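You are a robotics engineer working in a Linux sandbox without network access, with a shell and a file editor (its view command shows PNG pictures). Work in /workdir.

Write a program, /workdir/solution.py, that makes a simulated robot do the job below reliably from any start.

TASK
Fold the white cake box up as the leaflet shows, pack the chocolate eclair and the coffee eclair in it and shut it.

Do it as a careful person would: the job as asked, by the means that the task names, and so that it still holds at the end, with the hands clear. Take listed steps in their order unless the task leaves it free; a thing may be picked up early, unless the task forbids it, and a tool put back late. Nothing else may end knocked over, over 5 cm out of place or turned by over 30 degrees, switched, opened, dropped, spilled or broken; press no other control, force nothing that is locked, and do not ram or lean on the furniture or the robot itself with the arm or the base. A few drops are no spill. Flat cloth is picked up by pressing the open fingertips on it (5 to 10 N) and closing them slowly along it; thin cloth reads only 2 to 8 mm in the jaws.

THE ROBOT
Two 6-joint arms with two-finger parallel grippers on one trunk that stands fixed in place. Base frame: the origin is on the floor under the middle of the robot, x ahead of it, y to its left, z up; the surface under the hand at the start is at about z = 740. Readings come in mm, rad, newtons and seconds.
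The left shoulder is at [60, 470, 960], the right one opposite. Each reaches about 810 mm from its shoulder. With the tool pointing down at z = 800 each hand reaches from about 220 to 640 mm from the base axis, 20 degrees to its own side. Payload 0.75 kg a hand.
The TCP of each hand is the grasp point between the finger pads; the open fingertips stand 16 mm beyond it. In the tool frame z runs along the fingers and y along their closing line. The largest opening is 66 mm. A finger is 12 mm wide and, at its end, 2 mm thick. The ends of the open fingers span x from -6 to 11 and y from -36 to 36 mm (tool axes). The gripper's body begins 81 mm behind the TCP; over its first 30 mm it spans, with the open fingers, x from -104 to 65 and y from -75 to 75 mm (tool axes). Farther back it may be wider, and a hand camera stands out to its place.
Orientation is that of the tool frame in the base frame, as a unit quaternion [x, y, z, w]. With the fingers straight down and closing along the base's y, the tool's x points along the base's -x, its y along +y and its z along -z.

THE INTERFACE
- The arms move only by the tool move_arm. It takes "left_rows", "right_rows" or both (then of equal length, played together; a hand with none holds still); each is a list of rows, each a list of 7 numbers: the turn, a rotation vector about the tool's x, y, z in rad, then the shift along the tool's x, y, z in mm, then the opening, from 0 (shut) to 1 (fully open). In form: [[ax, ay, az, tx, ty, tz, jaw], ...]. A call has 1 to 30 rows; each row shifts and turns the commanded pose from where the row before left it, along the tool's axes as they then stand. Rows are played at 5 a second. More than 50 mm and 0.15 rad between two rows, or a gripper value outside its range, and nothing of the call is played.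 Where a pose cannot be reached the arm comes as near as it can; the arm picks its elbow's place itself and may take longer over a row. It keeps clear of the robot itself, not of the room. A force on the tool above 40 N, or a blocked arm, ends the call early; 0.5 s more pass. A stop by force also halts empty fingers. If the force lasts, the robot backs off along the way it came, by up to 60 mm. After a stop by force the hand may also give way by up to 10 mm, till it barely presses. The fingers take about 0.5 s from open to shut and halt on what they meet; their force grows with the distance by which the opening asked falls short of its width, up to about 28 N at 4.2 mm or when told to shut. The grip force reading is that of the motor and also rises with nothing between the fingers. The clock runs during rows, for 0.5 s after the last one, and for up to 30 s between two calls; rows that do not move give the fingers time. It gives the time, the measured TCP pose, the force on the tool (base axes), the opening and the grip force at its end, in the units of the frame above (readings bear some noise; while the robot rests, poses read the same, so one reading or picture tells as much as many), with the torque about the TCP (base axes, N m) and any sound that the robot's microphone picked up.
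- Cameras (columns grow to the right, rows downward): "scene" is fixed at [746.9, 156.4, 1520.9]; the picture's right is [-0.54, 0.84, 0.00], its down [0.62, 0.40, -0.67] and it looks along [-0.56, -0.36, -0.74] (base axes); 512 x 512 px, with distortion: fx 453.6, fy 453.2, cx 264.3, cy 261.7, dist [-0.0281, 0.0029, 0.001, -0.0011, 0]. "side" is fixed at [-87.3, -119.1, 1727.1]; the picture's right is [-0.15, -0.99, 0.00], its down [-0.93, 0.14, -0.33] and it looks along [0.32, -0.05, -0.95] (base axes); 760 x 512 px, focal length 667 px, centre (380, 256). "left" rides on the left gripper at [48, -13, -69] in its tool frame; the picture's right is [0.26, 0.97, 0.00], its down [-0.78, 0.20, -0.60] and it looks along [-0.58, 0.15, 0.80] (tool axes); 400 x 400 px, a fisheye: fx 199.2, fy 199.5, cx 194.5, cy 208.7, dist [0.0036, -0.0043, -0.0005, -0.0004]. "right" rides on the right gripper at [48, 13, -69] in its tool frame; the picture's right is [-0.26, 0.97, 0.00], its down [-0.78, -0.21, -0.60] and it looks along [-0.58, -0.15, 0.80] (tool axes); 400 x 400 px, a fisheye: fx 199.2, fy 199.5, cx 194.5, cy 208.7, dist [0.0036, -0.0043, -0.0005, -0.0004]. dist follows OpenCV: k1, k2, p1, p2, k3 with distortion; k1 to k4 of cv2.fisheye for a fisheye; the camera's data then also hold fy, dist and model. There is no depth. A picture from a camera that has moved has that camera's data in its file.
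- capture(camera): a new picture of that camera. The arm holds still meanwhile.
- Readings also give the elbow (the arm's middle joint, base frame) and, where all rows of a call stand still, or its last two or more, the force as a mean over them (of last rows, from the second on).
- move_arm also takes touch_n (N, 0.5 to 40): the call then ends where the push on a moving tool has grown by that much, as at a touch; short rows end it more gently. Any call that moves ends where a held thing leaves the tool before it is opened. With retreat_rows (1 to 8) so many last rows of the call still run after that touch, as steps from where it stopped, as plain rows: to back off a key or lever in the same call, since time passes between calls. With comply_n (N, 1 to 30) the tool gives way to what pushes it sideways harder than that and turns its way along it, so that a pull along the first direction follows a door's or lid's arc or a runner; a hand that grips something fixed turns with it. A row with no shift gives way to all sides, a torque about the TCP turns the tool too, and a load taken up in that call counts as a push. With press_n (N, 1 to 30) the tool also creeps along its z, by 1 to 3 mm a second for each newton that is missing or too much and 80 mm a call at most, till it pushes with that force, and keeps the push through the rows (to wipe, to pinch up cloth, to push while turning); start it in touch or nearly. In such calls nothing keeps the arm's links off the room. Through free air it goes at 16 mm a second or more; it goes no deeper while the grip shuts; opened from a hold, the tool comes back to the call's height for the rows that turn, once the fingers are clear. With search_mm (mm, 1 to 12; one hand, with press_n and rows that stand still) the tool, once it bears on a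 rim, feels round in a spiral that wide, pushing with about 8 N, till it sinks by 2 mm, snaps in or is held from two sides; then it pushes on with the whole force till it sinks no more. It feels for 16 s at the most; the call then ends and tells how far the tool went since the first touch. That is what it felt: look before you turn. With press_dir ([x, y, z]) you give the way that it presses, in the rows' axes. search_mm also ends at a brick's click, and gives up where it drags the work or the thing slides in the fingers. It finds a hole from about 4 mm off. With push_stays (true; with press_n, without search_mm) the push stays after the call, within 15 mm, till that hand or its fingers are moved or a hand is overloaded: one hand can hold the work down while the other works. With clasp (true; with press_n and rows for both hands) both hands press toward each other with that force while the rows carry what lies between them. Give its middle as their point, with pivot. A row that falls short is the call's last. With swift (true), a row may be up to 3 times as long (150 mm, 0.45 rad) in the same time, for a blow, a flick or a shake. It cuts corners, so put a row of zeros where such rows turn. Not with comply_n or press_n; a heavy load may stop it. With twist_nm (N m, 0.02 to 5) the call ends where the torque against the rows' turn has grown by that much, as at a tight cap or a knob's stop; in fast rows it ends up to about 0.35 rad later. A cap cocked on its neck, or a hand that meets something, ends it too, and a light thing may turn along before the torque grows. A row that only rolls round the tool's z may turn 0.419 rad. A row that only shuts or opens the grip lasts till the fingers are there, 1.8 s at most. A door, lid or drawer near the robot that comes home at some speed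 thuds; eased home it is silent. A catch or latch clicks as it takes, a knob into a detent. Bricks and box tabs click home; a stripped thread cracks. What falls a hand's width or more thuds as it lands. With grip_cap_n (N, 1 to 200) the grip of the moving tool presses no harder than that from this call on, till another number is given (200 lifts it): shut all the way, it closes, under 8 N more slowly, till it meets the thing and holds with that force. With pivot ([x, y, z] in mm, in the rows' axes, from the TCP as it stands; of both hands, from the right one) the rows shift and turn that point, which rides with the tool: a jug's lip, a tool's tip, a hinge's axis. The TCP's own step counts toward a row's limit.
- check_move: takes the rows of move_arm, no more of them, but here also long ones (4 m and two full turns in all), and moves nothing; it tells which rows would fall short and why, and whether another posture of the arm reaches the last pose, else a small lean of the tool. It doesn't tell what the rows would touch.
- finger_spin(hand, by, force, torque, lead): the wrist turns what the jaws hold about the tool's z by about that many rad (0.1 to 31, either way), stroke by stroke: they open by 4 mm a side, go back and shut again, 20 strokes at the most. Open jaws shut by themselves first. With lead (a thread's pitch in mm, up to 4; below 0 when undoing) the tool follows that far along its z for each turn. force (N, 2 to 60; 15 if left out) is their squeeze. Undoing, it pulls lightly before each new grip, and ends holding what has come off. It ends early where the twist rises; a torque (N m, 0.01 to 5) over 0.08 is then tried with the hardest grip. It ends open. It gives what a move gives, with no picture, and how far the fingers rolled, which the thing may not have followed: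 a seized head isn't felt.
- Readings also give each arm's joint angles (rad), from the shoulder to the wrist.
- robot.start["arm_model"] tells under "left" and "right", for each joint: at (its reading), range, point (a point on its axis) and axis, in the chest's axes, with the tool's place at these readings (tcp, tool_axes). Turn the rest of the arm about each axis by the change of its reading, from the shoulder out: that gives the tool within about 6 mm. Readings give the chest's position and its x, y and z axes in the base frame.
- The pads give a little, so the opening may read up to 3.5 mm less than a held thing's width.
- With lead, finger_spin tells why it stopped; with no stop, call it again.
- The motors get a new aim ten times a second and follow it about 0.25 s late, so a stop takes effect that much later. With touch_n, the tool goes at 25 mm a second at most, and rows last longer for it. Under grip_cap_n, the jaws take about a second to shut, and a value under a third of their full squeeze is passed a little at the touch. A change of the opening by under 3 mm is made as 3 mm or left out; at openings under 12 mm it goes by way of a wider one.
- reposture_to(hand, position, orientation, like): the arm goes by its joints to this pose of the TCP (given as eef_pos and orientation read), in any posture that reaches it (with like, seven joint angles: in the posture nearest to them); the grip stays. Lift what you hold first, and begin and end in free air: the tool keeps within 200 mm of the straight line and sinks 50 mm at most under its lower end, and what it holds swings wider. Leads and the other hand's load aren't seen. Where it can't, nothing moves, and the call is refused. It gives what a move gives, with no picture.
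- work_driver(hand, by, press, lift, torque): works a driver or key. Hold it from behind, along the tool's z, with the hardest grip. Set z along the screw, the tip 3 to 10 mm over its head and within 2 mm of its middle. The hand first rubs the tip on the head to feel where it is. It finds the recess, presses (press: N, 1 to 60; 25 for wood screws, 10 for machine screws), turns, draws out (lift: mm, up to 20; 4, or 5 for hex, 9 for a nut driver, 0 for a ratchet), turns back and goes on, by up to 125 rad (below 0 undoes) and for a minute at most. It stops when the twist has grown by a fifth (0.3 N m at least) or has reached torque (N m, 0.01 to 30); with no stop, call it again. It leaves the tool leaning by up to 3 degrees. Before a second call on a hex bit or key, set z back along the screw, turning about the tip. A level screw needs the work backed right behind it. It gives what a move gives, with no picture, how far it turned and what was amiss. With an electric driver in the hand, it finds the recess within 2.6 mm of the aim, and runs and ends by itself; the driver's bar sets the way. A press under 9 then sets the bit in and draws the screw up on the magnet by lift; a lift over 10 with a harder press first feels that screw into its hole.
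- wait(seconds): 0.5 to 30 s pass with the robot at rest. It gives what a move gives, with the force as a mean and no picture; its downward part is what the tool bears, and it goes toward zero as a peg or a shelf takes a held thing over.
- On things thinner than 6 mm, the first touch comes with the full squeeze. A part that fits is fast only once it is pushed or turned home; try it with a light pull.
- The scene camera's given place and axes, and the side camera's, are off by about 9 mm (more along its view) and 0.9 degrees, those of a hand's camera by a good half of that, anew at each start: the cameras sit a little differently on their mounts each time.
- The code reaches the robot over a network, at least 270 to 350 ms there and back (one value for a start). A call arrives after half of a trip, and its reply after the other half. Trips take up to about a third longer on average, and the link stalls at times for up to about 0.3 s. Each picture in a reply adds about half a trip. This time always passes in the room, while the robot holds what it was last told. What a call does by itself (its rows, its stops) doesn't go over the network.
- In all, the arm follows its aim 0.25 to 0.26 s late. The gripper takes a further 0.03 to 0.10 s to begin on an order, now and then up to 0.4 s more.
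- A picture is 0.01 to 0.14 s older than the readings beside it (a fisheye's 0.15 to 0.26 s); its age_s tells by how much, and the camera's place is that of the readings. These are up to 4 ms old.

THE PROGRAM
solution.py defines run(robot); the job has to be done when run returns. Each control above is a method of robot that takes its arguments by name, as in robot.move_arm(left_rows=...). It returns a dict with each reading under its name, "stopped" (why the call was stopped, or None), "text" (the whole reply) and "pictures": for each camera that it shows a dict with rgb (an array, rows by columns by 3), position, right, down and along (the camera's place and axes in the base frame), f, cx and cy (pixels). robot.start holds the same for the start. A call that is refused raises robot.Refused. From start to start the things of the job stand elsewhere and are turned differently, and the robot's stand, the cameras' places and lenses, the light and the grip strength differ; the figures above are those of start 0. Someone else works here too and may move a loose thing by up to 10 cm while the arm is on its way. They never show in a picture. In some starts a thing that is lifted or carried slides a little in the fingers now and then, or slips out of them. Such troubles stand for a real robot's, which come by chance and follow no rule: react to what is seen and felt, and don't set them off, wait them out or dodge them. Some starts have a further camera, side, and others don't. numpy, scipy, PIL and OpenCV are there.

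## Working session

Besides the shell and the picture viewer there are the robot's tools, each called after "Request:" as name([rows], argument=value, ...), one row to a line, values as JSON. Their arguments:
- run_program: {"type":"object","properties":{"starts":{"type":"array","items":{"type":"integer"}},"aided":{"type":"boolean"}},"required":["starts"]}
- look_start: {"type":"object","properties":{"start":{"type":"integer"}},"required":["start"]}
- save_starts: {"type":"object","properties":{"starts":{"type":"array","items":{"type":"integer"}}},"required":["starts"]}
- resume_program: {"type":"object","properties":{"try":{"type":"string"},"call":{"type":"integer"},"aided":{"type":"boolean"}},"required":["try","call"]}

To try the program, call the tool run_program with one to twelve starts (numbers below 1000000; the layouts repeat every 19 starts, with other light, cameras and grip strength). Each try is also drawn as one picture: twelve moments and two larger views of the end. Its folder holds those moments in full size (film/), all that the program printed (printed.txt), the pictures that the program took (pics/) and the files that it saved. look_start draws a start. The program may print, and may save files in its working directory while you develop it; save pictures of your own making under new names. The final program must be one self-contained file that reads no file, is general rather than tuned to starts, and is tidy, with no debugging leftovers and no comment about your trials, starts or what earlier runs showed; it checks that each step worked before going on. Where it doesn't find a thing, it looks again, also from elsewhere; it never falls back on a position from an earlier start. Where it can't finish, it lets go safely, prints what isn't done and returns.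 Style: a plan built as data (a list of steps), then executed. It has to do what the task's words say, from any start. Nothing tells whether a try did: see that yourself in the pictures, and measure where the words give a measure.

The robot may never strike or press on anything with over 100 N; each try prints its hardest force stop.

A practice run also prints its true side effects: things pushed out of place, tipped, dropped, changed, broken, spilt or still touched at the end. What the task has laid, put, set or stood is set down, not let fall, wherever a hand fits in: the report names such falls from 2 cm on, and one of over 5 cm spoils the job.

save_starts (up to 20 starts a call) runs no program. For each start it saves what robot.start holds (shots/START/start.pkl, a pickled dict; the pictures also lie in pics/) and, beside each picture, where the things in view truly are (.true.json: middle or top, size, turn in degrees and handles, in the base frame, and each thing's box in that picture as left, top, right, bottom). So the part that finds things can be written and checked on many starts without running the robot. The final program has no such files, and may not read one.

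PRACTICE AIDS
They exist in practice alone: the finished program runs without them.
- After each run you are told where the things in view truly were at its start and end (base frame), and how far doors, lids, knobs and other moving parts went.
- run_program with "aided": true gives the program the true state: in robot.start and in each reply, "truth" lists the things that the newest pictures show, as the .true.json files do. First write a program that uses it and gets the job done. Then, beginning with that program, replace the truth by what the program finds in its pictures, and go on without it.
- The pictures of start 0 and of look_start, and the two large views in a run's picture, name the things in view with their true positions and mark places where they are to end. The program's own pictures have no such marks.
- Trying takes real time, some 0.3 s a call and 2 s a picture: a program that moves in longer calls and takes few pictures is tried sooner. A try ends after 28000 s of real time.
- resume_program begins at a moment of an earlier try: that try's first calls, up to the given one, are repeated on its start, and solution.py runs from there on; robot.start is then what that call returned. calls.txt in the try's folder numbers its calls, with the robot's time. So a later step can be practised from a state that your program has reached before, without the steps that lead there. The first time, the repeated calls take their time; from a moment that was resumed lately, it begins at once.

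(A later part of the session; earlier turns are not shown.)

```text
truly, at the start (base frame, mm): white cake box middle [317.0, -82.0, 741.0], turned 165.0 degrees; chocolate eclair middle [384.0, 335.0, 756.0], turned -143.0 degrees; white cake box inside top [316.0, -84.0, 743.0], turned 165.0 degrees; coffee eclair middle [324.0, 289.0, 756.0], turned -143.0 degrees; small baking tray middle [354.0, 312.0, 745.0], turned -143.0 degrees; white cake box right side middle [214.0, -55.0, 741.0], turned to 0.0 degrees (shut 90.0, open 0.0); white cake box front wall middle [346.0, 25.0, 741.0], turned to -0.0 degrees (shut 90.0, open 0.0); white cake box right front ear middle [244.0, 54.0, 741.0], turned to -0.0 degrees (shut 90.0, open 0.0); white cake box wall top middle [353.0, 52.0, 741.0], turned to -0.0 degrees (shut 90.0, open 0.0); white cake box inner wall middle [360.0, 78.0, 741.0], turned to 0.0 degrees (shut 90.0, open 0.0); white cake box left side middle [419.0, -110.0, 741.0], turned to 0.0 degrees (shut 90.0, open 0.0); white cake box back wall middle [287.0, -190.0, 741.0], turned to -0.0 degrees (shut 90.0, open 0.0); white cake box left front ear middle [449.0, -2.0, 741.0], turned to -0.0 degrees (shut 90.0, open 0.0); white cake box right back ear middle [185.0, -161.0, 741.0], turned to 0.0 degrees (shut 90.0, open 0.0); white cake box left back ear middle [390.0, -217.0, 741.0], turned to 0.0 degrees (shut 90.0, open 0.0); white cake box lid middle [259.0, -292.0, 741.0], turned to 0.0 degrees (shut 90.0, open 0.0)
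truly, at the end (base frame, mm): white cake box middle [347.0, -84.0, 741.0], turned -176.0 degrees; chocolate eclair middle [377.0, -88.0, 755.0], turned 4.0 degrees; white cake box inside top [347.0, -86.0, 743.0], turned -176.0 degrees; coffee eclair middle [316.0, -94.0, 755.0], turned -177.0 degrees; small baking tray middle [354.0, 312.0, 745.0], turned -143.0 degrees; white cake box right back ear middle [299.0, -171.0, 766.0], turned to 90.1 degrees (shut 90.0, open 0.0); white cake box back wall middle [353.0, -172.0, 766.0], turned to 88.0 degrees (shut 90.0, open 0.0); white cake box left back ear middle [407.0, -164.0, 766.0], turned to 90.1 degrees (shut 90.0, open 0.0); white cake box lid middle [348.0, -91.0, 788.0], turned to 93.7 degrees (shut 90.0, open 0.0); white cake box right lid wing middle [272.0, -93.0, 769.0], turned to 95.0 degrees (shut 90.0, open 0.0)
truly, parts that move: white cake box right side turns from 90 (shut) to 0 (open) degrees: 0 at the start, 0 to 143.1 on the way, 89.5 at the end; white cake box front wall turns from 90 (shut) to 0 (open) degrees: -0 at the start, -0.2 to 91.3 on the way, 89.4 at the end; white cake box right front ear turns from 90 (shut) to 0 (open) degrees: -0 at the start, -19.6 to 132 on the way, 89.6 at the end; white cake box wall top turns from 90 (shut) to 0 (open) degrees: -0 at the start, -0.1 to 87.4 on the way, 85.3 at the end; white cake box inner wall turns from 90 (shut) to 0 (open) degrees: 0 at the start, -1.4 to 121.2 on the way, 93.8 at the end; white cake box left side turns from 90 (shut) to 0 (open) degrees: 0 at the start, 0 to 141.2 on the way, 89.5 at the end; white cake box back wall turns from 90 (shut) to 0 (open) degrees: -0 at the start, -1.1 to 90.7 on the way, 88 at the end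; white cake box left front ear turns from 90 (shut) to 0 (open) degrees: -0 at the start, -10.5 to 134.7 on the way, 89.6 at the end
The box is folded, packed and shut.

start 154: the program ran to its end; ended at 2358 s after 1104 calls; force stops 3, the hardest at 40 N; side effects: none; picture: runs/079_start154/film.png
truly, at the start (base frame, mm): white cake box middle [349.0, -236.0, 741.0], turned -177.0 degrees; chocolate eclair middle [478.0, 201.0, 756.0], turned -105.0 degrees; white cake box inside top [349.0, -238.0, 743.0], turned -177.0 degrees; coffee eclair middle [458.0, 127.0, 756.0], turned -105.0 degrees; white cake box left back ear middle [461.0, -341.0, 741.0], turned to 0.0 degrees (shut 90.0, open 0.0); white cake box left side middle [455.0, -230.0, 741.0], turned to 0.0 degrees (shut 90.0, open 0.0); white cake box back wall middle [355.0, -347.0, 741.0], turned to -0.0 degrees (shut 90.0, open 0.0); cake box leaflet middle [674.0, -267.0, 873.0], turned -89.0 degrees; white cake box left lid wing middle [457.0, -451.0, 741.0], turned to 0.0 degrees (shut 90.0, open 0.0); white cake box lid middle [361.0, -453.0, 741.0], turned to 0.0 degrees (shut 90.0, open 0.0); white cake box left front ear middle [448.0, -118.0, 741.0], turned to -0.0 degrees (shut 90.0, open 0.0); white cake box front wall middle [343.0, -125.0, 741.0], turned to -0.0 degrees (shut 90.0, open 0.0); white cake box right back ear middle [249.0, -353.0, 741.0], turned to 0.0 degrees (shut 90.0, open 0.0); white cake box right side middle [243.0, -242.0, 741.0], turned to 0.0 degrees (shut 90.0, open 0.0); white cake box wall top middle [341.0, -97.0, 741.0], turned to -0.0 degrees (shut 90.0, open 0.0); white cake box right lid wing middle [265.0, -462.0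, 741.0], turned to 0.0 degrees (shut 90.0, open 0.0)
truly, at the end (base frame, mm): white cake box middle [351.0, -86.0, 741.0], turned -176.0 degrees; white cake box inside top [351.0, -88.0, 743.0], turned -176.0 degrees; white cake box back wall middle [358.0, -174.0, 766.0], turned to 87.8 degrees (shut 90.0, open 0.0); small baking tray middle [468.0, 164.0, 745.0], turned -105.0 degrees
truly, parts that move: white cake box left back ear turns from 90 (shut) to 0 (open) degrees: 0 at the start, -6.6 to 159.6 on the way, 89.7 at the end; white cake box left side turns from 90 (shut) to 0 (open) degrees: 0 at the start, 0 to 138.9 on the way, 89.6 at the end; white cake box back wall turns from 90 (shut) to 0 (open) degrees: -0 at the start, -1 to 90.7 on the way, 87.8 at the end; white cake box left lid wing turns from 90 (shut) to 0 (open) degrees: 0 at the start, 0 to 166.6 on the way, 87.9 at the end; white cake box lid turns from 90 (shut) to 0 (open) degrees: 0 at the start, -0.5 to 94.4 on the way, 94.4 at the end; white cake box left front ear turns from 90 (shut) to 0 (open) degrees: -0 at the start, -6.4 to 131.8 on the way, 89.6 at the end; white cake box front wall turns from 90 (shut) to 0 (open) degrees: -0 at the start, -0.2 to 90.5 on the way, 89.4 at the end; white cake box right back ear turns from 90 (shut) to 0 (open) degrees: 0 at the start, -27.9 to 155.4 on the way, 89.6 at the end
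The box is folded, packed and shut.

start 155: the program ran to its end; ended at 2174 s after 940 calls; force stops 0; side effects: none; picture: runs/079_start155/film.png
truly, at the start (base frame, mm): white cake box middle [362.0, -198.0, 741.0], turned 169.0 degrees; chocolate eclair middle [432.0, 193.0, 756.0], turned -147.0 degrees; white cake box inside top [361.0, -200.0, 743.0], turned 169.0 degrees; coffee eclair middle [369.0, 151.0, 756.0], turned -147.0 degrees; small baking tray middle [400.0, 172.0, 745.0], turned -147.0 degrees; white cake box inner wall middle [394.0, -35.0, 741.0], turned to 0.0 degrees (shut 90.0, open 0.0); white cake box right side middle [257.0, -177.0, 741.0], turned to 0.0 degrees (shut 90.0, open 0.0); white cake box wall top middle [389.0, -62.0, 741.0], turned to -0.0 degrees (shut 90.0, open 0.0); white cake box right front ear middle [280.0, -67.0, 741.0], turned to -0.0 degrees (shut 90.0, open 0.0); white cake box front wall middle [383.0, -89.0, 741.0], turned to -0.0 degrees (shut 90.0, open 0.0); white cake box right back ear middle [236.0, -286.0, 741.0], turned to 0.0 degrees (shut 90.0, open 0.0); white cake box back wall middle [340.0, -307.0, 741.0], turned to -0.0 degrees (shut 90.0, open 0.0); white cake box left side middle [466.0, -219.0, 741.0], turned to 0.0 degrees (shut 90.0, open 0.0); white cake box left front ear middle [488.0, -109.0, 741.0], turned to -0.0 degrees (shut 90.0, open 0.0); white cake box left back ear middle [444.0, -327.0, 741.0], turned to 0.0 degrees (shut 90.0, open 0.0); white cake box right lid wing middle [224.0, -396.0, 741.0], turned to 0.0 degrees (shut 90.0, open 0.0)
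truly, at the end (base frame, mm): white cake box middle [345.0, -90.0, 741.0], turned -170.0 degrees; chocolate eclair middle [374.0, -90.0, 755.0], turned -169.0 degrees; white cake box inside top [345.0, -91.0, 743.0], turned -170.0 degrees; coffee eclair middle [316.0, -102.0, 755.0], turned -170.0 degrees; white cake box right back ear middle [306.0, -181.0, 766.0], turned to 90.0 degrees (shut 90.0, open 0.0); white cake box back wall middle [360.0, -176.0, 766.0], turned to 88.0 degrees (shut 90.0, open 0.0); white cake box left back ear middle [412.0, -162.0, 766.0], turned to 90.1 degrees (shut 90.0, open 0.0); small baking tray middle [400.0, 172.0, 745.0], turned -147.0 degrees; white cake box right lid wing middle [272.0, -106.0, 769.0], turned to 96.3 degrees (shut 90.0, open 0.0); white cake box lid middle [346.0, -96.0, 788.0], turned to 93.6 degrees (shut 90.0, open 0.0); white cake box right side middle [264.0, -104.0, 766.0], turned to 89.5 degrees (shut 90.0, open 0.0)
truly, parts that move: white cake box inner wall turns from 90 (shut) to 0 (open) degrees: 0 at the start, -0.3 to 120.2 on the way, 93.3 at the end; white cake box right side turns from 90 (shut) to 0 (open) degrees: 0 at the start, 0 to 143.8 on the way, 89.5 at the end; white cake box wall top turns from 90 (shut) to 0 (open) degrees: -0 at the start, -0.1 to 88 on the way, 85.9 at the end; white cake box right front ear turns from 90 (shut) to 0 (open) degrees: -0 at the start, -22.2 to 133.4 on the way, 89.6 at the end; white cake box front wall turns from 90 (shut) to 0 (open) degrees: -0 at the start, -0.4 to 91.3 on the way, 89.4 at the end; white cake box right back ear turns from 90 (shut) to 0 (open) degrees: 0 at the start, -22.2 to 155.5 on the way, 90 at the end; white cake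 box back wall turns from 90 (shut) to 0 (open) degrees: -0 at the start, -1.5 to 90.7 on the way, 88 at the end; white cake box left side turns from 90 (shut) to 0 (open) degrees: 0 at the start, 0 to 139.6 on the way, 89.5 at the end
The box is folded, packed and shut.
```

```bash
cd /workdir/dev && ls && wc -l *.py && cat mk.py && python st.py 79 | head -60
```

```text
cal.py
calib.py
cam.py
cl.py
ds.py
ec.py
ed.py
el.py
ev.py
h.py
job.py
kin.py
le.py
lg.py
maps.py
mk.py
model.py
mont.py
ob.py
old
ops.py
pk.py
plan.py
ps.py
rig.py
ro.py
ro2.py
sb.py
see.py
shim.py
st.py
sv.py
t1.py
te.py
tl.py
tr.py
util.py
x_pack.py
    21 cal.py
    81 calib.py
    39 cam.py
    15 cl.py
    39 ds.py
    20 ec.py
    13 ed.py
    17 el.py
    30 ev.py
    33 h.py
   315 job.py
   118 kin.py
    15 le.py
    53 lg.py
    13 maps.py
    15 mk.py
   148 model.py
    19 mont.py
    13 ob.py
   571 ops.py
     9 pk.py
   117 plan.py
    18 ps.py
   270 rig.py
    20 ro.py
    20 ro2.py
    18 sb.py
   399 see.py
   109 shim.py
    16 st.py
    50 sv.py
   176 t1.py
    26 te.py
    25 tl.py
    10 tr.py
    77 util.py
    18 x_pack.py
  2966 total
# usage: mk.py final | mk.py [from=RUN[.start]:call] [last=N] [flags=a,b] [exp=file]
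import sys,pickle,glob,base64
D='/workdir/dev/'
src=''.join(open(D+p+'.py').read() for p in 'head kin cam model rig see calib job ops plan'.split() if glob.glob(D+p+'.py'))
o=dict(a.split('=') for a in sys.argv[1:] if '=' in a)
if 'final' not in sys.argv:
    state,first='',0
    if 'from' in o:
        r,n=o['from'].split(':'); a=r.split('.'); run=sorted(glob.glob(f'/workdir/runs/{int(a[0]):03d}_'+(f'start{a[1]}' if len(a)>1 else '*')))[0]
        e=[l for l in pickle.load(open(run+'/log.pkl','rb')) if l['kind']=='attempt' and l['n']==int(n)][0]
        state,first=base64.b64encode(e['state']).decode(),int(o.get('first',e['step'])); print(run,e['words'])
    src+=f"\nSTATE={state!r}\nFIRST={first}\nLAST={o.get('last',99)}\nFLAGS={o.get('flags','').split(',')!r}\n"+open(D+'shim.py').read()
    if 'exp' in o: src+=open(D+o['exp']).read()
open('/workdir/solution.py','w').write(src)
compile(src,'solution.py','exec')
144 2192s  |0@0: ok |1@48: 8 21 36 58 62 76 86 |2@169: 18 33 56 62 80 |3@271: 80 |4@289: 79 |5@335: 78 |6@356: 77 |7@377: 16 27 44 63 |8@465: 23/60 |9@485: 89/179ss |10@589: 10 23 38 60 66 100 |11@702: 18 34 58 65 98 |12@780: 19 34 61 |13@856: 94/93 |14@878: 13/4 |15@895: 44/13 |16@912: ok |17@947: ok |18@975: 88/94/86
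145 2317s  |0@0: ok |1@62: 14 26 40 66 84s |2@160: 17 33 55 66 86 |3@256: 82 |4@274: 79 |5@316: 80 |6@335: 76 |7@353: 0 6 14 25 43 68 |8@472: 21/65 |9@489: 89/179ss |10@547: 0 1 0 9 20 35 58s 66 99 |11@707: 0 18 34 59s 66 97 |12@805: 18 34 63 |13@876: 93/94 |14@896: 14/-1 |15@913: 43/11 |16@929: ok |17@960: ok |18@985: 88/94/86
146 2264s  |0@0: ok |1@50: 8 21 36 59s 66 81 |2@172: 18 34 56 66 74s 85 |3@300: 80 |4@320: 80 |5@366: 76 |6@385: 74 |7@425: 7 20 38 55 65 |8@533: 22/59 |9@552: 89/179ss |10@613: 14 30 43 67 100 |11@715: 18 34 58 66 99 |12@793: 19 35 60 |13@870: 93/92 |14@892: 13/-1 |15@911: 43/12 |16@928: ok |17@959: ok |18@988: 88/94/86
147 2165s  |0@0: ok |1@45: 14 28 41 63 76 85 |2@147: 18 34 57 65 81 83s 85 |3@278: 83 |4@296: 81 |5@334: 76 |6@351: 76 |7@371: 18 30 45 67 |8@456: 22/64 |9@474: 89/179ss |10@552: 19 34 59 62 100 |11@646: 19 34 60 66 98 |12@723: 19 34 62 |13@794: 94/92 |14@814: 11/8 |15@831: 43/13 |16@847: no(the eclair is no longe) ok |17@897: ok |18@918: 88/93/86
148 2262s  |0@0: ok |1@61: 10 24 38 58ss 65 79s |2@185: 18 33 45 65 79 88 |3@309: 79 |4@329: 82 |5@378: 79 |6@399: 76 |7@438: 14 30 43 64 |8@529: 23/62 |9@549: 89/179ss |10@613: 14s 27 41 68 100 |11@716: 18 34 45 66 97 |12@799: 19 34 46 59s |13@892: 95/92 |14@914: 13/-0 |15@931: 42/8 |16@948: ok |17@979: ok |18@1006: 88/94/86
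149 2245s  |0@0: ok |1@54: 8 22 37 58 63 80 |2@156: 18 33 44 65 81 |3@263: 78 |4@282: 78 |5@328: 74 |6@348: 78 |7@389: 17 29 43 64 |8@478: 23/61 |9@499: 89/179ss |10@558: 15 31 43 67 100 |11@661: 19 34 47 61s 96 |12@748: 8 22 38 61 |13@846: 93/92 |14@868: 13/-1 |15@887: 42/9 |16@904: ok |17@936: ok |18@964: 88/94/86
150 2116s  |0@0: ok |1@45: 4 18 34 55s 61 80 |2@158: 18 33 56 65 82 84 |3@269: 78 |4@285: 78 |5@325: 76 |6@344: 78 |7@362: 18 30 42 59 65 |8@458: 23/64 |9@477: 89/179sss |10@534: 13 31 43 67 98 |11@615: 5 19 34 58 65 98 |12@705: 19 34 60 |13@775: 94/92 |14@795: 14/2 |15@812: 42/8 |16@828: no(the eclair is no longe) ok |17@877: ok |18@901: 88/94/86
151 2548s  |0@0: ok |1@48: 0 12 27 41 66 73s 84 |2@182: 6 14 30 54 62 76 |3@308: 79 |4@328: 81 |5@373: 77 |6@393: 78 |7@413: 12 15 25 48 66 |8@526: 23/61 |9@547: 89/179s |10@608: 0 1 0 0 0 10 20 35 58 65 100 |11@821: 19 36 59 65 98 |12@902: 19 38 62 |13@982: 94/95 |14@1004: 14/-1 |15@1023: 44/15 |16@1040: nos(the jaws hold no eclai) ok |17@1101: ok |18@1128: 88/94/86
152 2548s  |0@0: ok |1@49: 12 25 39 67 83 |2@170: 0 3s 19 34 52 66 86s |3@318: 82 |4@338: 81 |5@385: 73 |6@406: 78 |7@428: 1 13 19 30 44 68 |8@559: 20/65 |9@579: 89/179s |10@653: 3 14 29 43 68 100 |11@772: 6 21 35 58 66 98 |12@870: 18 34 61 |13@948: 93/93 |14@970: 14/-1 |15@1019: 43/12 |16@1040: nos(the jaws hold no eclai) ok |17@1103: ok |18@1131: 88/94/86
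153 2238s  |0@0: ok |1@47: 7 19 35 55 66 80s 84 |2@186: 18 33 54 66 74 84ss |3@301: 79 |4@319: 79 |5@360: 78 |6@377: 77 |7@396: 6 17 27 42 67 |8@497: 23/63 |9@515: 89/179s |10@572: 9 21 36 57 66 99 |11@680: 19 34 58 66 96 |12@753: 19 34 61 |13@825: 94/92 |14@845: 13/3 |15@860: 42/9 |16@876: ok |17@905: ok |18@929: 88/94/86
154 2358s  |0@0: ok |1@48: 12 26 39 67 83 |2@141: 18 33s 44 66 78 87ss 88s |3@293: 81 |4@313: 81 |5@357: 76 |6@376: 74 |7@397: 11 24 34 53s 66 |8@507: 20/65 |9@526: 53/113s 89/179s |10@684: 14 31 43 67 100 |11@786: 18 34 45 66 98s |12@871: 19 35 58 |13@949: 94/92 |14@971: 14/-0 |15@988: 43/10 |16@1005: ok |17@1038: ok |18@1062: 88/94/85
155 2174s  |0@0: ok |1@45: 12 27 41 66 83 |2@131: 18 33 54 62 79 86 |3@241: 79 |4@257: 79 |5@298: 78 |6@317: 79 |7@354: 16 27 42 66 |8@435: 22/62 |9@454: 89/179s |10@509: 15 32 44 68 99 |11@602: 2 4 19 34 58 65 97 |12@713: 20 35 60 |13@787: 95/92 |14@807: 14/-1 |15@824: 43/12 |16@840: ok |17@874: ok |18@902: 88/94/86
```

```bash
cd /workdir/dev && python ro2.py 79 | head -80; python el.py 79 | head -60
```

```text
144@485  [70,43 w36 91/27/83]S [77,40 w20 91/29/109] [80,37 w15 90/39/116] [84,7 w9 90/59/120] (90/60/119 w9) P61,85,55:90/64/116 (90/65/115 w9) P60,82,53:90/69/111 (90/70/110 w9) P61,87,54:90/73/107 (90/74/106 w9) P60,81,53:90/76/104 (90/76/104 w9) P60,83,53:90/79/101 (90/76/103 w66) P-0,81,52:90/85/95** => 89/179 
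145@489  [78,22 w19 90/43/117] [81,20 w12 90/51/122] [83,18 w9 90/60/120] (90/61/119 w9) P63,82,52:90/86/94** (89/86/93 w66) P-0,77,51:90/91/90 => 89/179 
146@552  [80,18 w18 89/55/110] [82,18 w11 90/56/119] [84,18 w8 90/60/120] (90/61/119 w8) P59,81,51:90/85/96** (89/85/94 w66) P-1,80,50:90/88/93 => 89/179 
147@474  [74,27 w24 90/30/117] [80,14 w12 90/54/122] [81,8 w9 90/59/120] (90/61/119 w9) P59,79,54:90/67/113 P60,78,53:90/71/110 (90/71/109 w9) P58,76,52:90/75/105 (90/75/105 w9) P60,82,55:90/81/100** P62,82,55:90/81/100 (90/79/100 w66) P-1,79,52:90/85/95 => 89/179 
148@549  [76,29 w22 90/21/125] [81,25 w14 90/42/124] [84,12 w9 90/60/120] (90/61/119 w9) P60,81,52:90/84/97** (89/84/95 w66) P1,78,51:90/86/95 => 89/179 
149@499  [73,39 w27 90/14/113]S [76,37 w22 90/18/118] [78,35 w18 90/25/123] [84,19 w10 91/56/122] (90/60/119 w9) P58,81,53:90/80/101** (90/78/100 w66) P-2,80,53:90/85/96 => 89/179 
150@477  [71,35 w28 91/17/114]S [74,33 w23 90/22/120] [76,31 w16 90/33/124] [81,9 w9 90/60/120] (90/60/119 w9) P59,81,54:90/80/100** (90/79/100 w66) P-4,77,53:90/86/95 => 89/179 
151@547  [77,8 w19 89/80/87] [81,10 w13 89/71/104] [83,13 w9 90/70/110] (90/73/107 w9) P59,80,52:90/82/98** (90/82/97 w66) P-1,79,52:90/91/89 => 89/179 
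152@579  [78,20 w19 89/50/112] [81,9 w12 90/55/120]S [81,9 w12 90/56/120] [82,17 w9 90/59/120] (90/61/119 w9) P61,80,51:90/83/98** (90/82/97 w66) P0,77,50:90/87/94 => 89/179 
153@515  [82,20 w19 90/47/114] [85,19 w12 90/52/121] [87,18 w9 90/60/120] (90/61/119 w9) P59,82,50:90/83/98** (90/82/97 w66) P-2,80,51:90/87/93 => 89/179 
154@526  [77,22 w20 90/98/59] [77,23 w20 90/98/59] [78,25 w18 89/96/64] (89/92/70 w18) P62,82,52:89/90/72 (89/88/76 w17) P61,81,50:89/87/77 (89/82/83 w16) P62,86,53:89/81/86 (90/73/96 w13) P61,79,52:89/74/98 (90/71/102 w12) P60,82,53:89/71/103 => 53/113 
154@620  [80,19 w17 89/71/96]S [80,18 w17 89/72/95] [81,18 w14 89/74/97] [82,19 w10 90/70/109] (90/80/100 w9)** P61,80,50:90/95/86 (89/93/86 w66) P-1,81,50:89/93/86 => 89/179 
155@454  [77,22 w19 90/45/116] [81,7 w12 90/56/120]S [81,8 w12 90/56/120] [83,15 w9 90/59/120] (90/61/119 w9) P61,81,51:90/82/99** (90/81/98 w66) P-1,79,51:90/88/92 => 89/179 
79.144 109s ['scene', 'side'] box [-2.1 -3.9 -0.6] tray [-0.5 -1.1  0.9] leaf [ 3.2  1.  -1.4]
    922f126 0.86cof(-0,1,0) 925t35 0.86cof(0,2,0) 929t9 0.84cof(1,2,0) 946c63 0.73cof(-0,-1,-1) | 
    948c63 0.76cof(-0,-1,1) 950f126 0.83cho(-2,-0,0) 953t35 0.45cho(-2,2,3) 957t9 0.53cho(-2,2,3) 974c63 0.81cof(-0,0,-1) 974c63 0.79cho(-0,-0,-1) | 
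79.145 114s ['scene'] box [-1.   2.5 -0.2] tray [-2.9 -2.5  0.2] leaf [-0.5  2.4 -0.1]
    938f126 0.87cho(2,1,2) 941t35 0.71cho(2,2,2) 943t9 0.80cho(2,2,2) 959c63 0.82cho(-0,-1,-0) | 
    961c63 0.86cho(-0,-0,-0) 963f126 0.83cof(3,-0,-1) 965t35 0.80cof(3,-0,-1) 967t9 0.78cof(2,0,-1) 984c63 0.82cho(-1,0,-0) 984c63 0.78cof(1,1,-1) | 
79.146 117s ['scene', 'side'] box [ 0.1  0.7 -0.4] tray [-1.6 -0.9 -0.3] leaf [ 1.4 -1.8  0.1]
    938f126 0.82cho(1,1,-2) 941t35 0.69cho(2,3,1) 943t9 0.65cho(2,2,1) 958c63 0.77cho(-1,1,0) | 
    960c63 0.80cho(0,1,0) 962f126 0.76cof(4,1,-2) 965t35 0.81cof(2,1,1) 968t9 0.73cof(1,2,-2) 987c63 0.79cho(0,2,0) 987c63 0.77cof(1,1,1) | 
79.147 109s ['scene'] box [-3.6 -4.9 -0.3] tray [ 6.4  3.1 -0.7] leaf [-0.3 -4.6 -1. ]
    856f126 0.81cho(-1,-4,-2) 858t35 0.86cho(-1,-4,-2) 862t9 0.20cho(-29,-12,-42) | the eclair is no lon
    877f126 0.77cof(0,-4,-2) 879t35 0.82cof(-1,-5,-2) 881t9 0.76cof(-1,-5,-2) 896c63 0.79cof(-0,0,-1) | 
    898c63 0.83cof(-0,0,-1) 900f126 0.73cho(1,-3,-1) 902t35 0.88cho(-1,-6,-1) 904t9 0.88cho(-1,-5,-1) 917c63 0.84cho(-0,0,-1) 917c63 0.79cof(-0,0,-1) | 
79.148 115s ['side', 'scene'] box [0.5 1.4 0.1] tray [-1.3 -0.9  3.2] leaf [ 2.1  2.2 -1.4]
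    957f126 0.78cof(1,-1,0) 959t35 0.84cof(1,-2,0) 961t9 0.77cof(-0,-2,0) 978c63 0.79cof(-0,0,-1) | 
    980c63 0.79cof(-1,2,-1) 982f126 0.74cho(-0,-1,0) 985t35 0.60cho(-0,-2,0) 987t9 0.63cho(1,-2,0) 1005c63 0.86cho(-1,1,0) 1005c63 0.81cof(-0,1,-1) | 
79.149 127s ['scene', 'side'] box [-3.7 -4.2 -0.5] tray [-5.8 -0.5  1.8] leaf [ 2.6  3.6 -0.5]
    913f126 0.83cof(2,2,-0) 916t35 0.83cof(0,3,-0) 918t9 0.74cof(-1,2,-0) 935c63 0.78cof(1,1,-1) | 
    937c63 0.72cof(1,-0,2) 939f126 0.79cho(0,2,-0) 942t35 0.53cho(-2,2,2) 944t9 0.61cho(-1,2,-0) 963c63 0.76cho(1,0,0) 963c63 0.76cof(1,1,-1) | 
79.150 106s ['scene'] box [-6.1 -0.2 -0.3] tray [-3.8  1.  -0. ] leaf [ 2.2  1.4 -1. ]
    836f126 0.85cho(-0,1,0) 838t35 0.90cho(-2,1,0) 841t9 0.23cho(-22,4,-57) | the eclair is no lon
    856f126 0.78cof(-1,2,0) 858t35 0.82cof(-3,0,0) 861t9 0.78cof(-3,0,0) 876c63 0.85cof(-2,-1,1) | 
    878c63 0.83cof(-2,-1,1) 880f126 0.75cho(-0,1,-0) 882t35 0.85cho(-2,0,-0) 884t9 0.80cho(-2,-1,-0) 900c63 0.83cof(-2,0,1) 900c63 0.81cho(-2,1,-1) | 
79.151 114s ['scene', 'side'] box [-2.1  0.5  0. ] tray [ 1.2 -2.3 -0.3] leaf [ 2.1 -2.5 -0.7]
    1050f126 0.68cho(1,-1,0) 1053t35 0.82cho(2,-3,0) 1055t9 0.86cho(1,-2,0) | the jaws hold no ecl
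    1078f126 0.70cof(2,-1,0) 1081t35 0.81cof(2,-2,0) 1083t9 0.84cof(2,-2,0) 1100c63 0.74cof(-0,1,-1) | 
    1102c63 0.74cof(-0,1,-1) 1104f126 0.70cho(1,-0,1) 1107t35 0.64cho(2,-3,1) 1110t9 0.69cho(2,-4,1) 1127c63 0.74cof(-0,2,-1) 1127c63 0.71cho(-0,2,-0) | 
79.152 113s ['scene', 'side'] box [-2.7  2.7 -0.5] tray [-0.  -1.7 -0.2] leaf [ 1.5  0.8 -1.2]
    1050f126 0.77cof(1,-0,-0) 1052t35 0.80cof(1,2,-0) 1054t9 0.77cof(1,2,-0) | the jaws hold no ecl
    1077f126 0.76cof(1,-0,-1) 1080t35 0.84cof(1,3,-1) 1083t9 0.78cof(1,2,-1) 1102c63 0.75cof(1,1,0) | 
    1104c63 0.76cof(1,-1,0) 1106f126 0.72cho(-1,1,-0) 1109t35 0.75cho(1,2,-0) 1111t9 0.82cho(1,2,-0) 1130c63 0.78cof(0,-0,0) 1130c63 0.74cho(-0,1,-2) | 
79.153 115s ['scene'] box [-5.7  0.2 -0.1] tray [-2.2 -3.3  0.4] leaf [ 4.4 -2.2  0.1]
    884f126 0.80cof(3,-2,1) 886t35 0.75cof(2,0,1) 889t9 0.75cof(2,0,1) 904c63 0.74cof(-1,-3,-0) | 
    906c63 0.81cof(0,-1,-0) 908f126 0.79cho(1,-1,1) 910t35 0.47cho(1,1,-2) 912t9 0.50cho(2,0,1) 928c63 0.80cho(-0,1,1) 928c63 0.78cof(-1,-2,-0) | 
79.154 109s ['side', 'scene'] box [-8.   4.6  0.1] tray [-2.  -1.5 -0.4] leaf [ 0.6  0.4 -0.4]
    1015f126 0.80cof(0,1,-0) 1017t35 0.85cof(1,1,-0) 1021t9 0.74cof(1,0,-0) 1037c63 0.81cof(-1,-0,1) | 
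    1039c63 0.80cof(-2,0,1) 1041f126 0.71cho(1,0,-0) 1043t35 0.90cho(1,0,-0) 1045t9 0.86cho(1,0,-0) 1061c63 0.80cof(-1,0,1) 1061c63 0.77cho(-1,0,-0) | 
79.155 110s ['scene'] box [-1.1  2.7 -0.1] tray [-3.5 -4.6  0.4] leaf [ 0.2  1.6 -0.2]
    849f126 0.81cof(2,-2,-0) 852t35 0.84cof(4,-0,-0) 855t9 0.83cof(4,-0,-0) 873c63 0.79cof(0,1,0) | 
    875c63 0.84cof(1,2,0) 877f126 0.81cho(3,-2,-0) 880t35 0.53cho(4,-1,-0) 883t9 0.60cho(3,-0,-0) 901c63 0.80cof(0,1,0) 901c63 0.77cho(-1,1,0) | 
```

```bash
cd /workdir/dev && cat kin.py cam.py model.py
```

```text
import re
from collections import namedtuple
from copy import copy, deepcopy
from itertools import product

import cv2
import numpy as np
from scipy.spatial.distance import cdist
from scipy.spatial.transform import Rotation

# ---------------------------------------------------------------- geometry and kinematics

TABLE = 740.0
HAND_LENGTH = 199.7
SHOULDER = {"left": np.array([60.0, 470.0, 960.0]), "right": np.array([60.0, -470.0, 960.0])}
MIRROR = {"left": np.array([-1, 1, 1, -1, 1, -1.0]), "right": np.ones(6)}
Q_LOW = np.array([-3.054, -1.815, 0.035, -3.054, -1.833, -3.054])
Q_HIGH = np.array([3.054, 1.222, 3.107, 3.054, 2.199, 3.054])
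X, Y, Z = np.eye(3)


def rot(vector):
    return cv2.Rodrigues(np.asarray(vector, float))[0]


def turn_z(degrees):
    return rot(Z * np.radians(degrees))


def rotvec(matrix):
    return Rotation.from_matrix(matrix).as_rotvec()


def pose(R=np.eye(3), p=(0, 0, 0)):
    T = np.eye(4)
    T[:3, :3], T[:3, 3] = R, p
    return T


def inv(T):
    return pose(T[:3, :3].T, -T[:3, :3].T @ T[:3, 3])


def apply(T, points):
    return np.asarray(points, float) @ T[:3, :3].T + T[:3, 3]


def twist(x):
    return pose(rot(x[:3]), x[3:])


def untwist(T):
    return np.r_[rotvec(T[:3, :3]), T[:3, 3]]


def on_table(place):
    """The pose of a place (x, y, yaw in degrees) on the table."""
    return pose(turn_z(place[2]), [place[0], place[1], TABLE])


def place_of(T):
    return np.array([T[0, 3], T[1, 3], np.degrees(np.arctan2(T[1, 0], T[0, 0]))])


def unit(v):
    v = np.asarray(v, float)
    return v / np.linalg.norm(v)


FLANGE = rot(Y * np.pi / 2)
TIP = pose(p=[4.0, 0, 16])
MOUNT = {"left": pose(rot(np.radians([-31.2, -23.98, 72.42])), [48, -12.7, -70]),
         "right": pose(rot(np.radians([-25.7, -33.38, 100.82])), [48, 12.7, -70])}


def chain(hand, q):
    """Tool pose, and the points and axes of the six joints."""
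    q = np.asarray(q) * MIRROR[hand]
    R1 = rot(Z * q[0])
    R2 = R1 @ rot(Y * q[1])
    R3 = R2 @ rot(Y * (q[2] - np.pi / 2))
    R4 = R3 @ rot(X * q[3])
    R5 = R4 @ rot(Y * q[4])
    R6 = R5 @ rot(X * q[5])
    shoulder = SHOULDER[hand]
    elbow = shoulder + R2 @ [60, 0, 300]
    wrist = elbow + R3 @ [300, 0, 0]
    points = np.array([shoulder, shoulder, elbow, wrist, wrist, wrist])
    axes = np.array([Z, R1[:, 1], R1[:, 1], R3[:, 0], R4[:, 1], R5[:, 0]]) * MIRROR[hand][:, None]
    return pose(R6 @ FLANGE, wrist + R5 @ [HAND_LENGTH, 0, 0]), points, axes


def forward(hand, q):
    return chain(hand, q)[0]


def jacobian(hand, q):
    T, points, axes = chain(hand, q)
    return np.vstack([np.cross(axes, T[:3, 3] - points).T, axes.T])


def inverse(hand, T):
    """Elbow-up joint angles for a tool pose, or None where it is out of reach."""
    w = T[:3, 3] - HAND_LENGTH * T[:3, 2] - SHOULDER[hand]
    yaw = np.arctan2(w[1], w[0])
    r = np.hypot(w[0], w[1])
    d = np.hypot(r, w[2])
    upper, bend = np.hypot(60, 300), np.arctan2(60, 300)
    if d > upper + 299.5:
        return None
    lift = np.arccos((upper ** 2 + d ** 2 - 300 ** 2) / (2 * upper * d))
    knee = np.arccos((upper ** 2 + 300 ** 2 - d ** 2) / (2 * upper * 300))
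    q2 = np.pi / 2 - np.arctan2(w[2], r) - lift - bend
    q3 = np.pi - knee + bend
    M = (rot(Z * yaw) @ rot(Y * (q2 + q3 - np.pi / 2))).T @ T[:3, :3] @ FLANGE.T
    q = np.array([yaw, q2, q3, np.arctan2(M[1, 0], -M[2, 0]), np.arccos(np.clip(M[0, 0], -1, 1)),
                  np.arctan2(M[0, 1], M[0, 2])]) * MIRROR[hand]
    return q if np.all(q > Q_LOW) and np.all(q < Q_HIGH) else None


def camera_pose(picture):
    R = np.array([picture["right"], picture["down"], picture["along"]], float).T
    u, _, vt = np.linalg.svd(R)
    return pose(u @ vt, picture["position"])


def project(picture, points):
    """Pixels of points given in the camera's own frame."""
    x, y, z = np.moveaxis(np.asarray(points, float), -1, 0)
    k = picture.get("dist", np.zeros(5))
    if picture.get("model") == "fisheye":
        r = np.maximum(np.hypot(x, y), 1e-9)
        t = np.arctan2(r, z)
        t2 = np.minimum(t, 1.5) ** 2
        s = t * (1 + t2 * (k[0] + t2 * (k[1] + t2 * (k[2] + t2 * k[3])))) / r
        a, b = x * s, y * s
    else:
        z = np.maximum(z, 1e-3)
        x, y = np.clip(x / z, -1.5, 1.5), np.clip(y / z, -1.5, 1.5)
        r2 = x * x + y * y
        s = 1 + r2 * (k[0] + r2 * (k[1] + r2 * k[4]))
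        a = x * s + 2 * k[2] * x * y + k[3] * (r2 + 2 * x * x)
        b = y * s + k[2] * (r2 + 2 * y * y) + 2 * k[3] * x * y
    return np.stack([picture["cx"] + picture["f"] * a, picture["cy"] + picture.get("fy", picture["f"]) * b], -1)


def rays(picture, pixels):
    """Unit rays in the camera's own frame."""
    pixels = np.asarray(pixels, float).reshape(-1, 1, 2)
    K = np.array([[picture["f"], 0, picture["cx"]], [0, picture.get("fy", picture["f"]), picture["cy"]], [0, 0, 1]])
    k = np.asarray(picture.get("dist", np.zeros(5)), float)
    if picture.get("model") == "fisheye":
        flat = cv2.fisheye.undistortPoints(pixels, K, k)
    else:
        flat = cv2.undistortPoints(pixels, K, k)
    d = np.column_stack([flat.reshape(-1, 2), np.ones(len(flat))])
    return d / np.linalg.norm(d, axis=1, keepdims=True)


# ---------------------------------------------------------------- the box

# The flat blank in the box frame: u across (away from the robot), v toward the front wall, z up.
BOARD = 3.0
HALF_PANELS = {
    # name: (parent, hinge point, hinge axis, outline of the half at u > 0)
    "base": (None, None, None, [(0, 86.6), (81.5, 86.6), (81.5, -86.6), (0, -86.6)]),
    "front": ("base", (0, 86.6), X, [(0, 135.6), (81.5, 135.6), (81.5, 86.6), (0, 86.6)]),
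    "top": ("front", (0, 135.6), X, [(0, 142.3), (79, 142.3), (79, 135.6), (0, 135.6)]),
    "inner": ("top", (0, 142.3), X, [(0, 188.5), (27, 188.5), (29, 192), (61, 192), (63, 188.5),
                                     (76.3, 188.5), (79, 142.3), (0, 142.3)]),
    "back": ("base", (0, -86.6), -X, [(0, -86.6), (81.5, -86.6), (81.5, -135.5), (0, -135.5)]),
    "lid": ("back", (0, -135.5), -X, [(0, -135.5), (77.2, -135.5), (77.2, -299.1), (0, -299.1)]),
    "flap": ("lid", (0, -299.1), -X, [(0, -299.1), (72, -299.1), (60, -339), (0, -339)]),
}
PAIRED_PANELS = {
    "side": ("base", (81.5, 0), -Y, [(81.5, 83.3), (130.5, 83.3), (130.5, -83.3), (81.5, -83.3)]),
    "front ear": ("side", (0, 83.3), X, [(84.5, 83.3), (84.5, 142), (118, 142), (129, 122), (129, 83.3)]),
    "back ear": ("side", (0, -83.3), -X, [(84.5, -83.3), (129, -83.3), (129, -119), (118, -139.5),
                                          (84.5, -139.5)]),
    "wing": ("lid", (77.2, 0), -Y, [(77.2, -142), (87, -146), (97, -156), (108, -171), (117, -187),
                                    (117, -277), (77.2, -292)]),
}
SIDES = {"far": 1, "near": -1}


def build_panels():
    panels = {}
    for name, (parent, point, axis, half) in HALF_PANELS.items():
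        panels[name] = (parent, point, axis, np.array(half[1:-1] + [(-u, v) for u, v in half[-2:0:-1]], float))
    for side, sign in SIDES.items():
        for name, (parent, point, axis, outline) in PAIRED_PANELS.items():
            panels[f"{side} {name}"] = (f"{side} side" if parent == "side" else parent, (point[0] * sign, point[1]),
                                        axis * [1, sign, 1], np.array(outline[::sign], float) * [sign, 1])
    return panels


PANELS = build_panels()
NAMES = list(PANELS)
SLOT = np.array([(27, 77.7), (63, 77.7), (63, 81.8), (27, 81.8)])
PLAN_ORIGIN = np.array([140, 350])


def folds(angles):
    """Each panel's angle to its parent. The narrow top and the inner wall share one angle between them."""
    return np.array([angles.get("top", 0) / 2 if name in ("top", "inner") else angles.get(name, 0) for name in PANELS])


def panel_poses(angles):
    """For each panel, where its flat points get to (box frame) at these crease angles in degrees."""
    poses = {"base": np.eye(4)}
    for (name, (parent, point, axis, _)), fold in list(zip(PANELS.items(), folds(angles)))[1:]:
        R, c = rot(axis * np.radians(fold)), np.array([*point, BOARD / 2])
        poses[name] = poses[parent] @ pose(R, c - R @ c)
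    return poses


def with_children(names):
    """These panels and all that hang on them."""
    names = set(names)
    for name, (parent, *_) in PANELS.items():
        if parent in names:
            names.add(name)
    return names


def along_outline(corners, step):
    """Evenly spaced points round a polygon, and the outline's direction at each."""
    points, ways = [], []
    for a, b in zip(corners, np.roll(corners, -1, 0)):
        count = max(1, round(np.linalg.norm(b - a) / step))
        points += [a + (b - a) * (k + 0.5) / count for k in range(count)]
        ways += [unit(b - a)] * count
    return np.array(points), np.array(ways)


def draw_plan():
    """The flat blank as a map of panel numbers, one cell to a millimetre."""
    plan = np.full((560, 280), -1, "i1")
    for number, (*_, outline) in enumerate(PANELS.values()):
        cv2.fillPoly(plan, [np.round((outline + PLAN_ORIGIN) * 8).astype("i4")], number, shift=3)
    return plan


PLAN = draw_plan()


def panel_at(points):
    u, v = np.moveaxis(np.clip(np.round(points[..., :2] + PLAN_ORIGIN), 0, [279, 559]).astype(int), -1, 0)
    return PLAN[v, u]


Rim = namedtuple("Rim", "panel face point way out crease")


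def build_rim():
    """Points round both faces (1 inner, -1 outer) of all flat panels, with the directions along and out of them.

    crease is the number of the panel that hinges at a point, and 0 on a cut edge."""
    outlines = [(number, panel[3]) for number, panel in enumerate(PANELS.values())] + [(0, SLOT), (0, SLOT - [90, 0])]
    parts = []
    for (number, outline), face in product(outlines, (1, -1)):
        points, ways = along_outline(np.column_stack([outline, np.full(len(outline), BOARD * (face > 0))]), 7.0)
        beside = panel_at(points + 1.6 * np.cross(Z, ways))
        crease = np.where((beside >= 0) & (beside != number), np.maximum(beside, number), 0)
        parts.append((np.full(len(points), number), np.full(len(points), face), points, ways, np.cross(Z, ways), crease))
    return Rim(*map(np.concatenate, zip(*parts)))


RIM = build_rim()


def turned(poses, vectors):
    return np.einsum("nij,nj->ni", poses[:, :3, :3], vectors)


def carried(poses, points):
    return turned(poses, points) + poses[:, :3, 3]


def placed_panels(place, angles):
    """The poses of all panels in the base frame."""
    return on_table(place) @ np.array(list(panel_poses(angles).values()))


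class Box:
    """The box as it is believed to be: its place on the table, and its creases' angles with their doubts."""

    def __init__(self, place):
        self.place = np.array(place, float)
        self.angles = {name: 0.0 for name in PANELS if name not in ("base", "inner")}
        self.doubts = dict.fromkeys(self.angles, 0.0)

    def expect(self, name, angle, doubt):
        self.angles[name], self.doubts[name] = float(angle), doubt

    def supposing(self, outcome, least=0.0):
        """A copy with an outcome (an angle and a doubt for some creases), and at least so much doubt about every started crease."""
        box = Box(self.place)
        for name in self.angles:
            angle, doubt = outcome.get(name, (self.angles[name], self.doubts[name]))
            box.expect(name, angle, doubt and max(doubt, least))
        return box

    def rim(self):
        return carried(placed_panels(self.place, self.angles)[RIM.panel], RIM.point)
```

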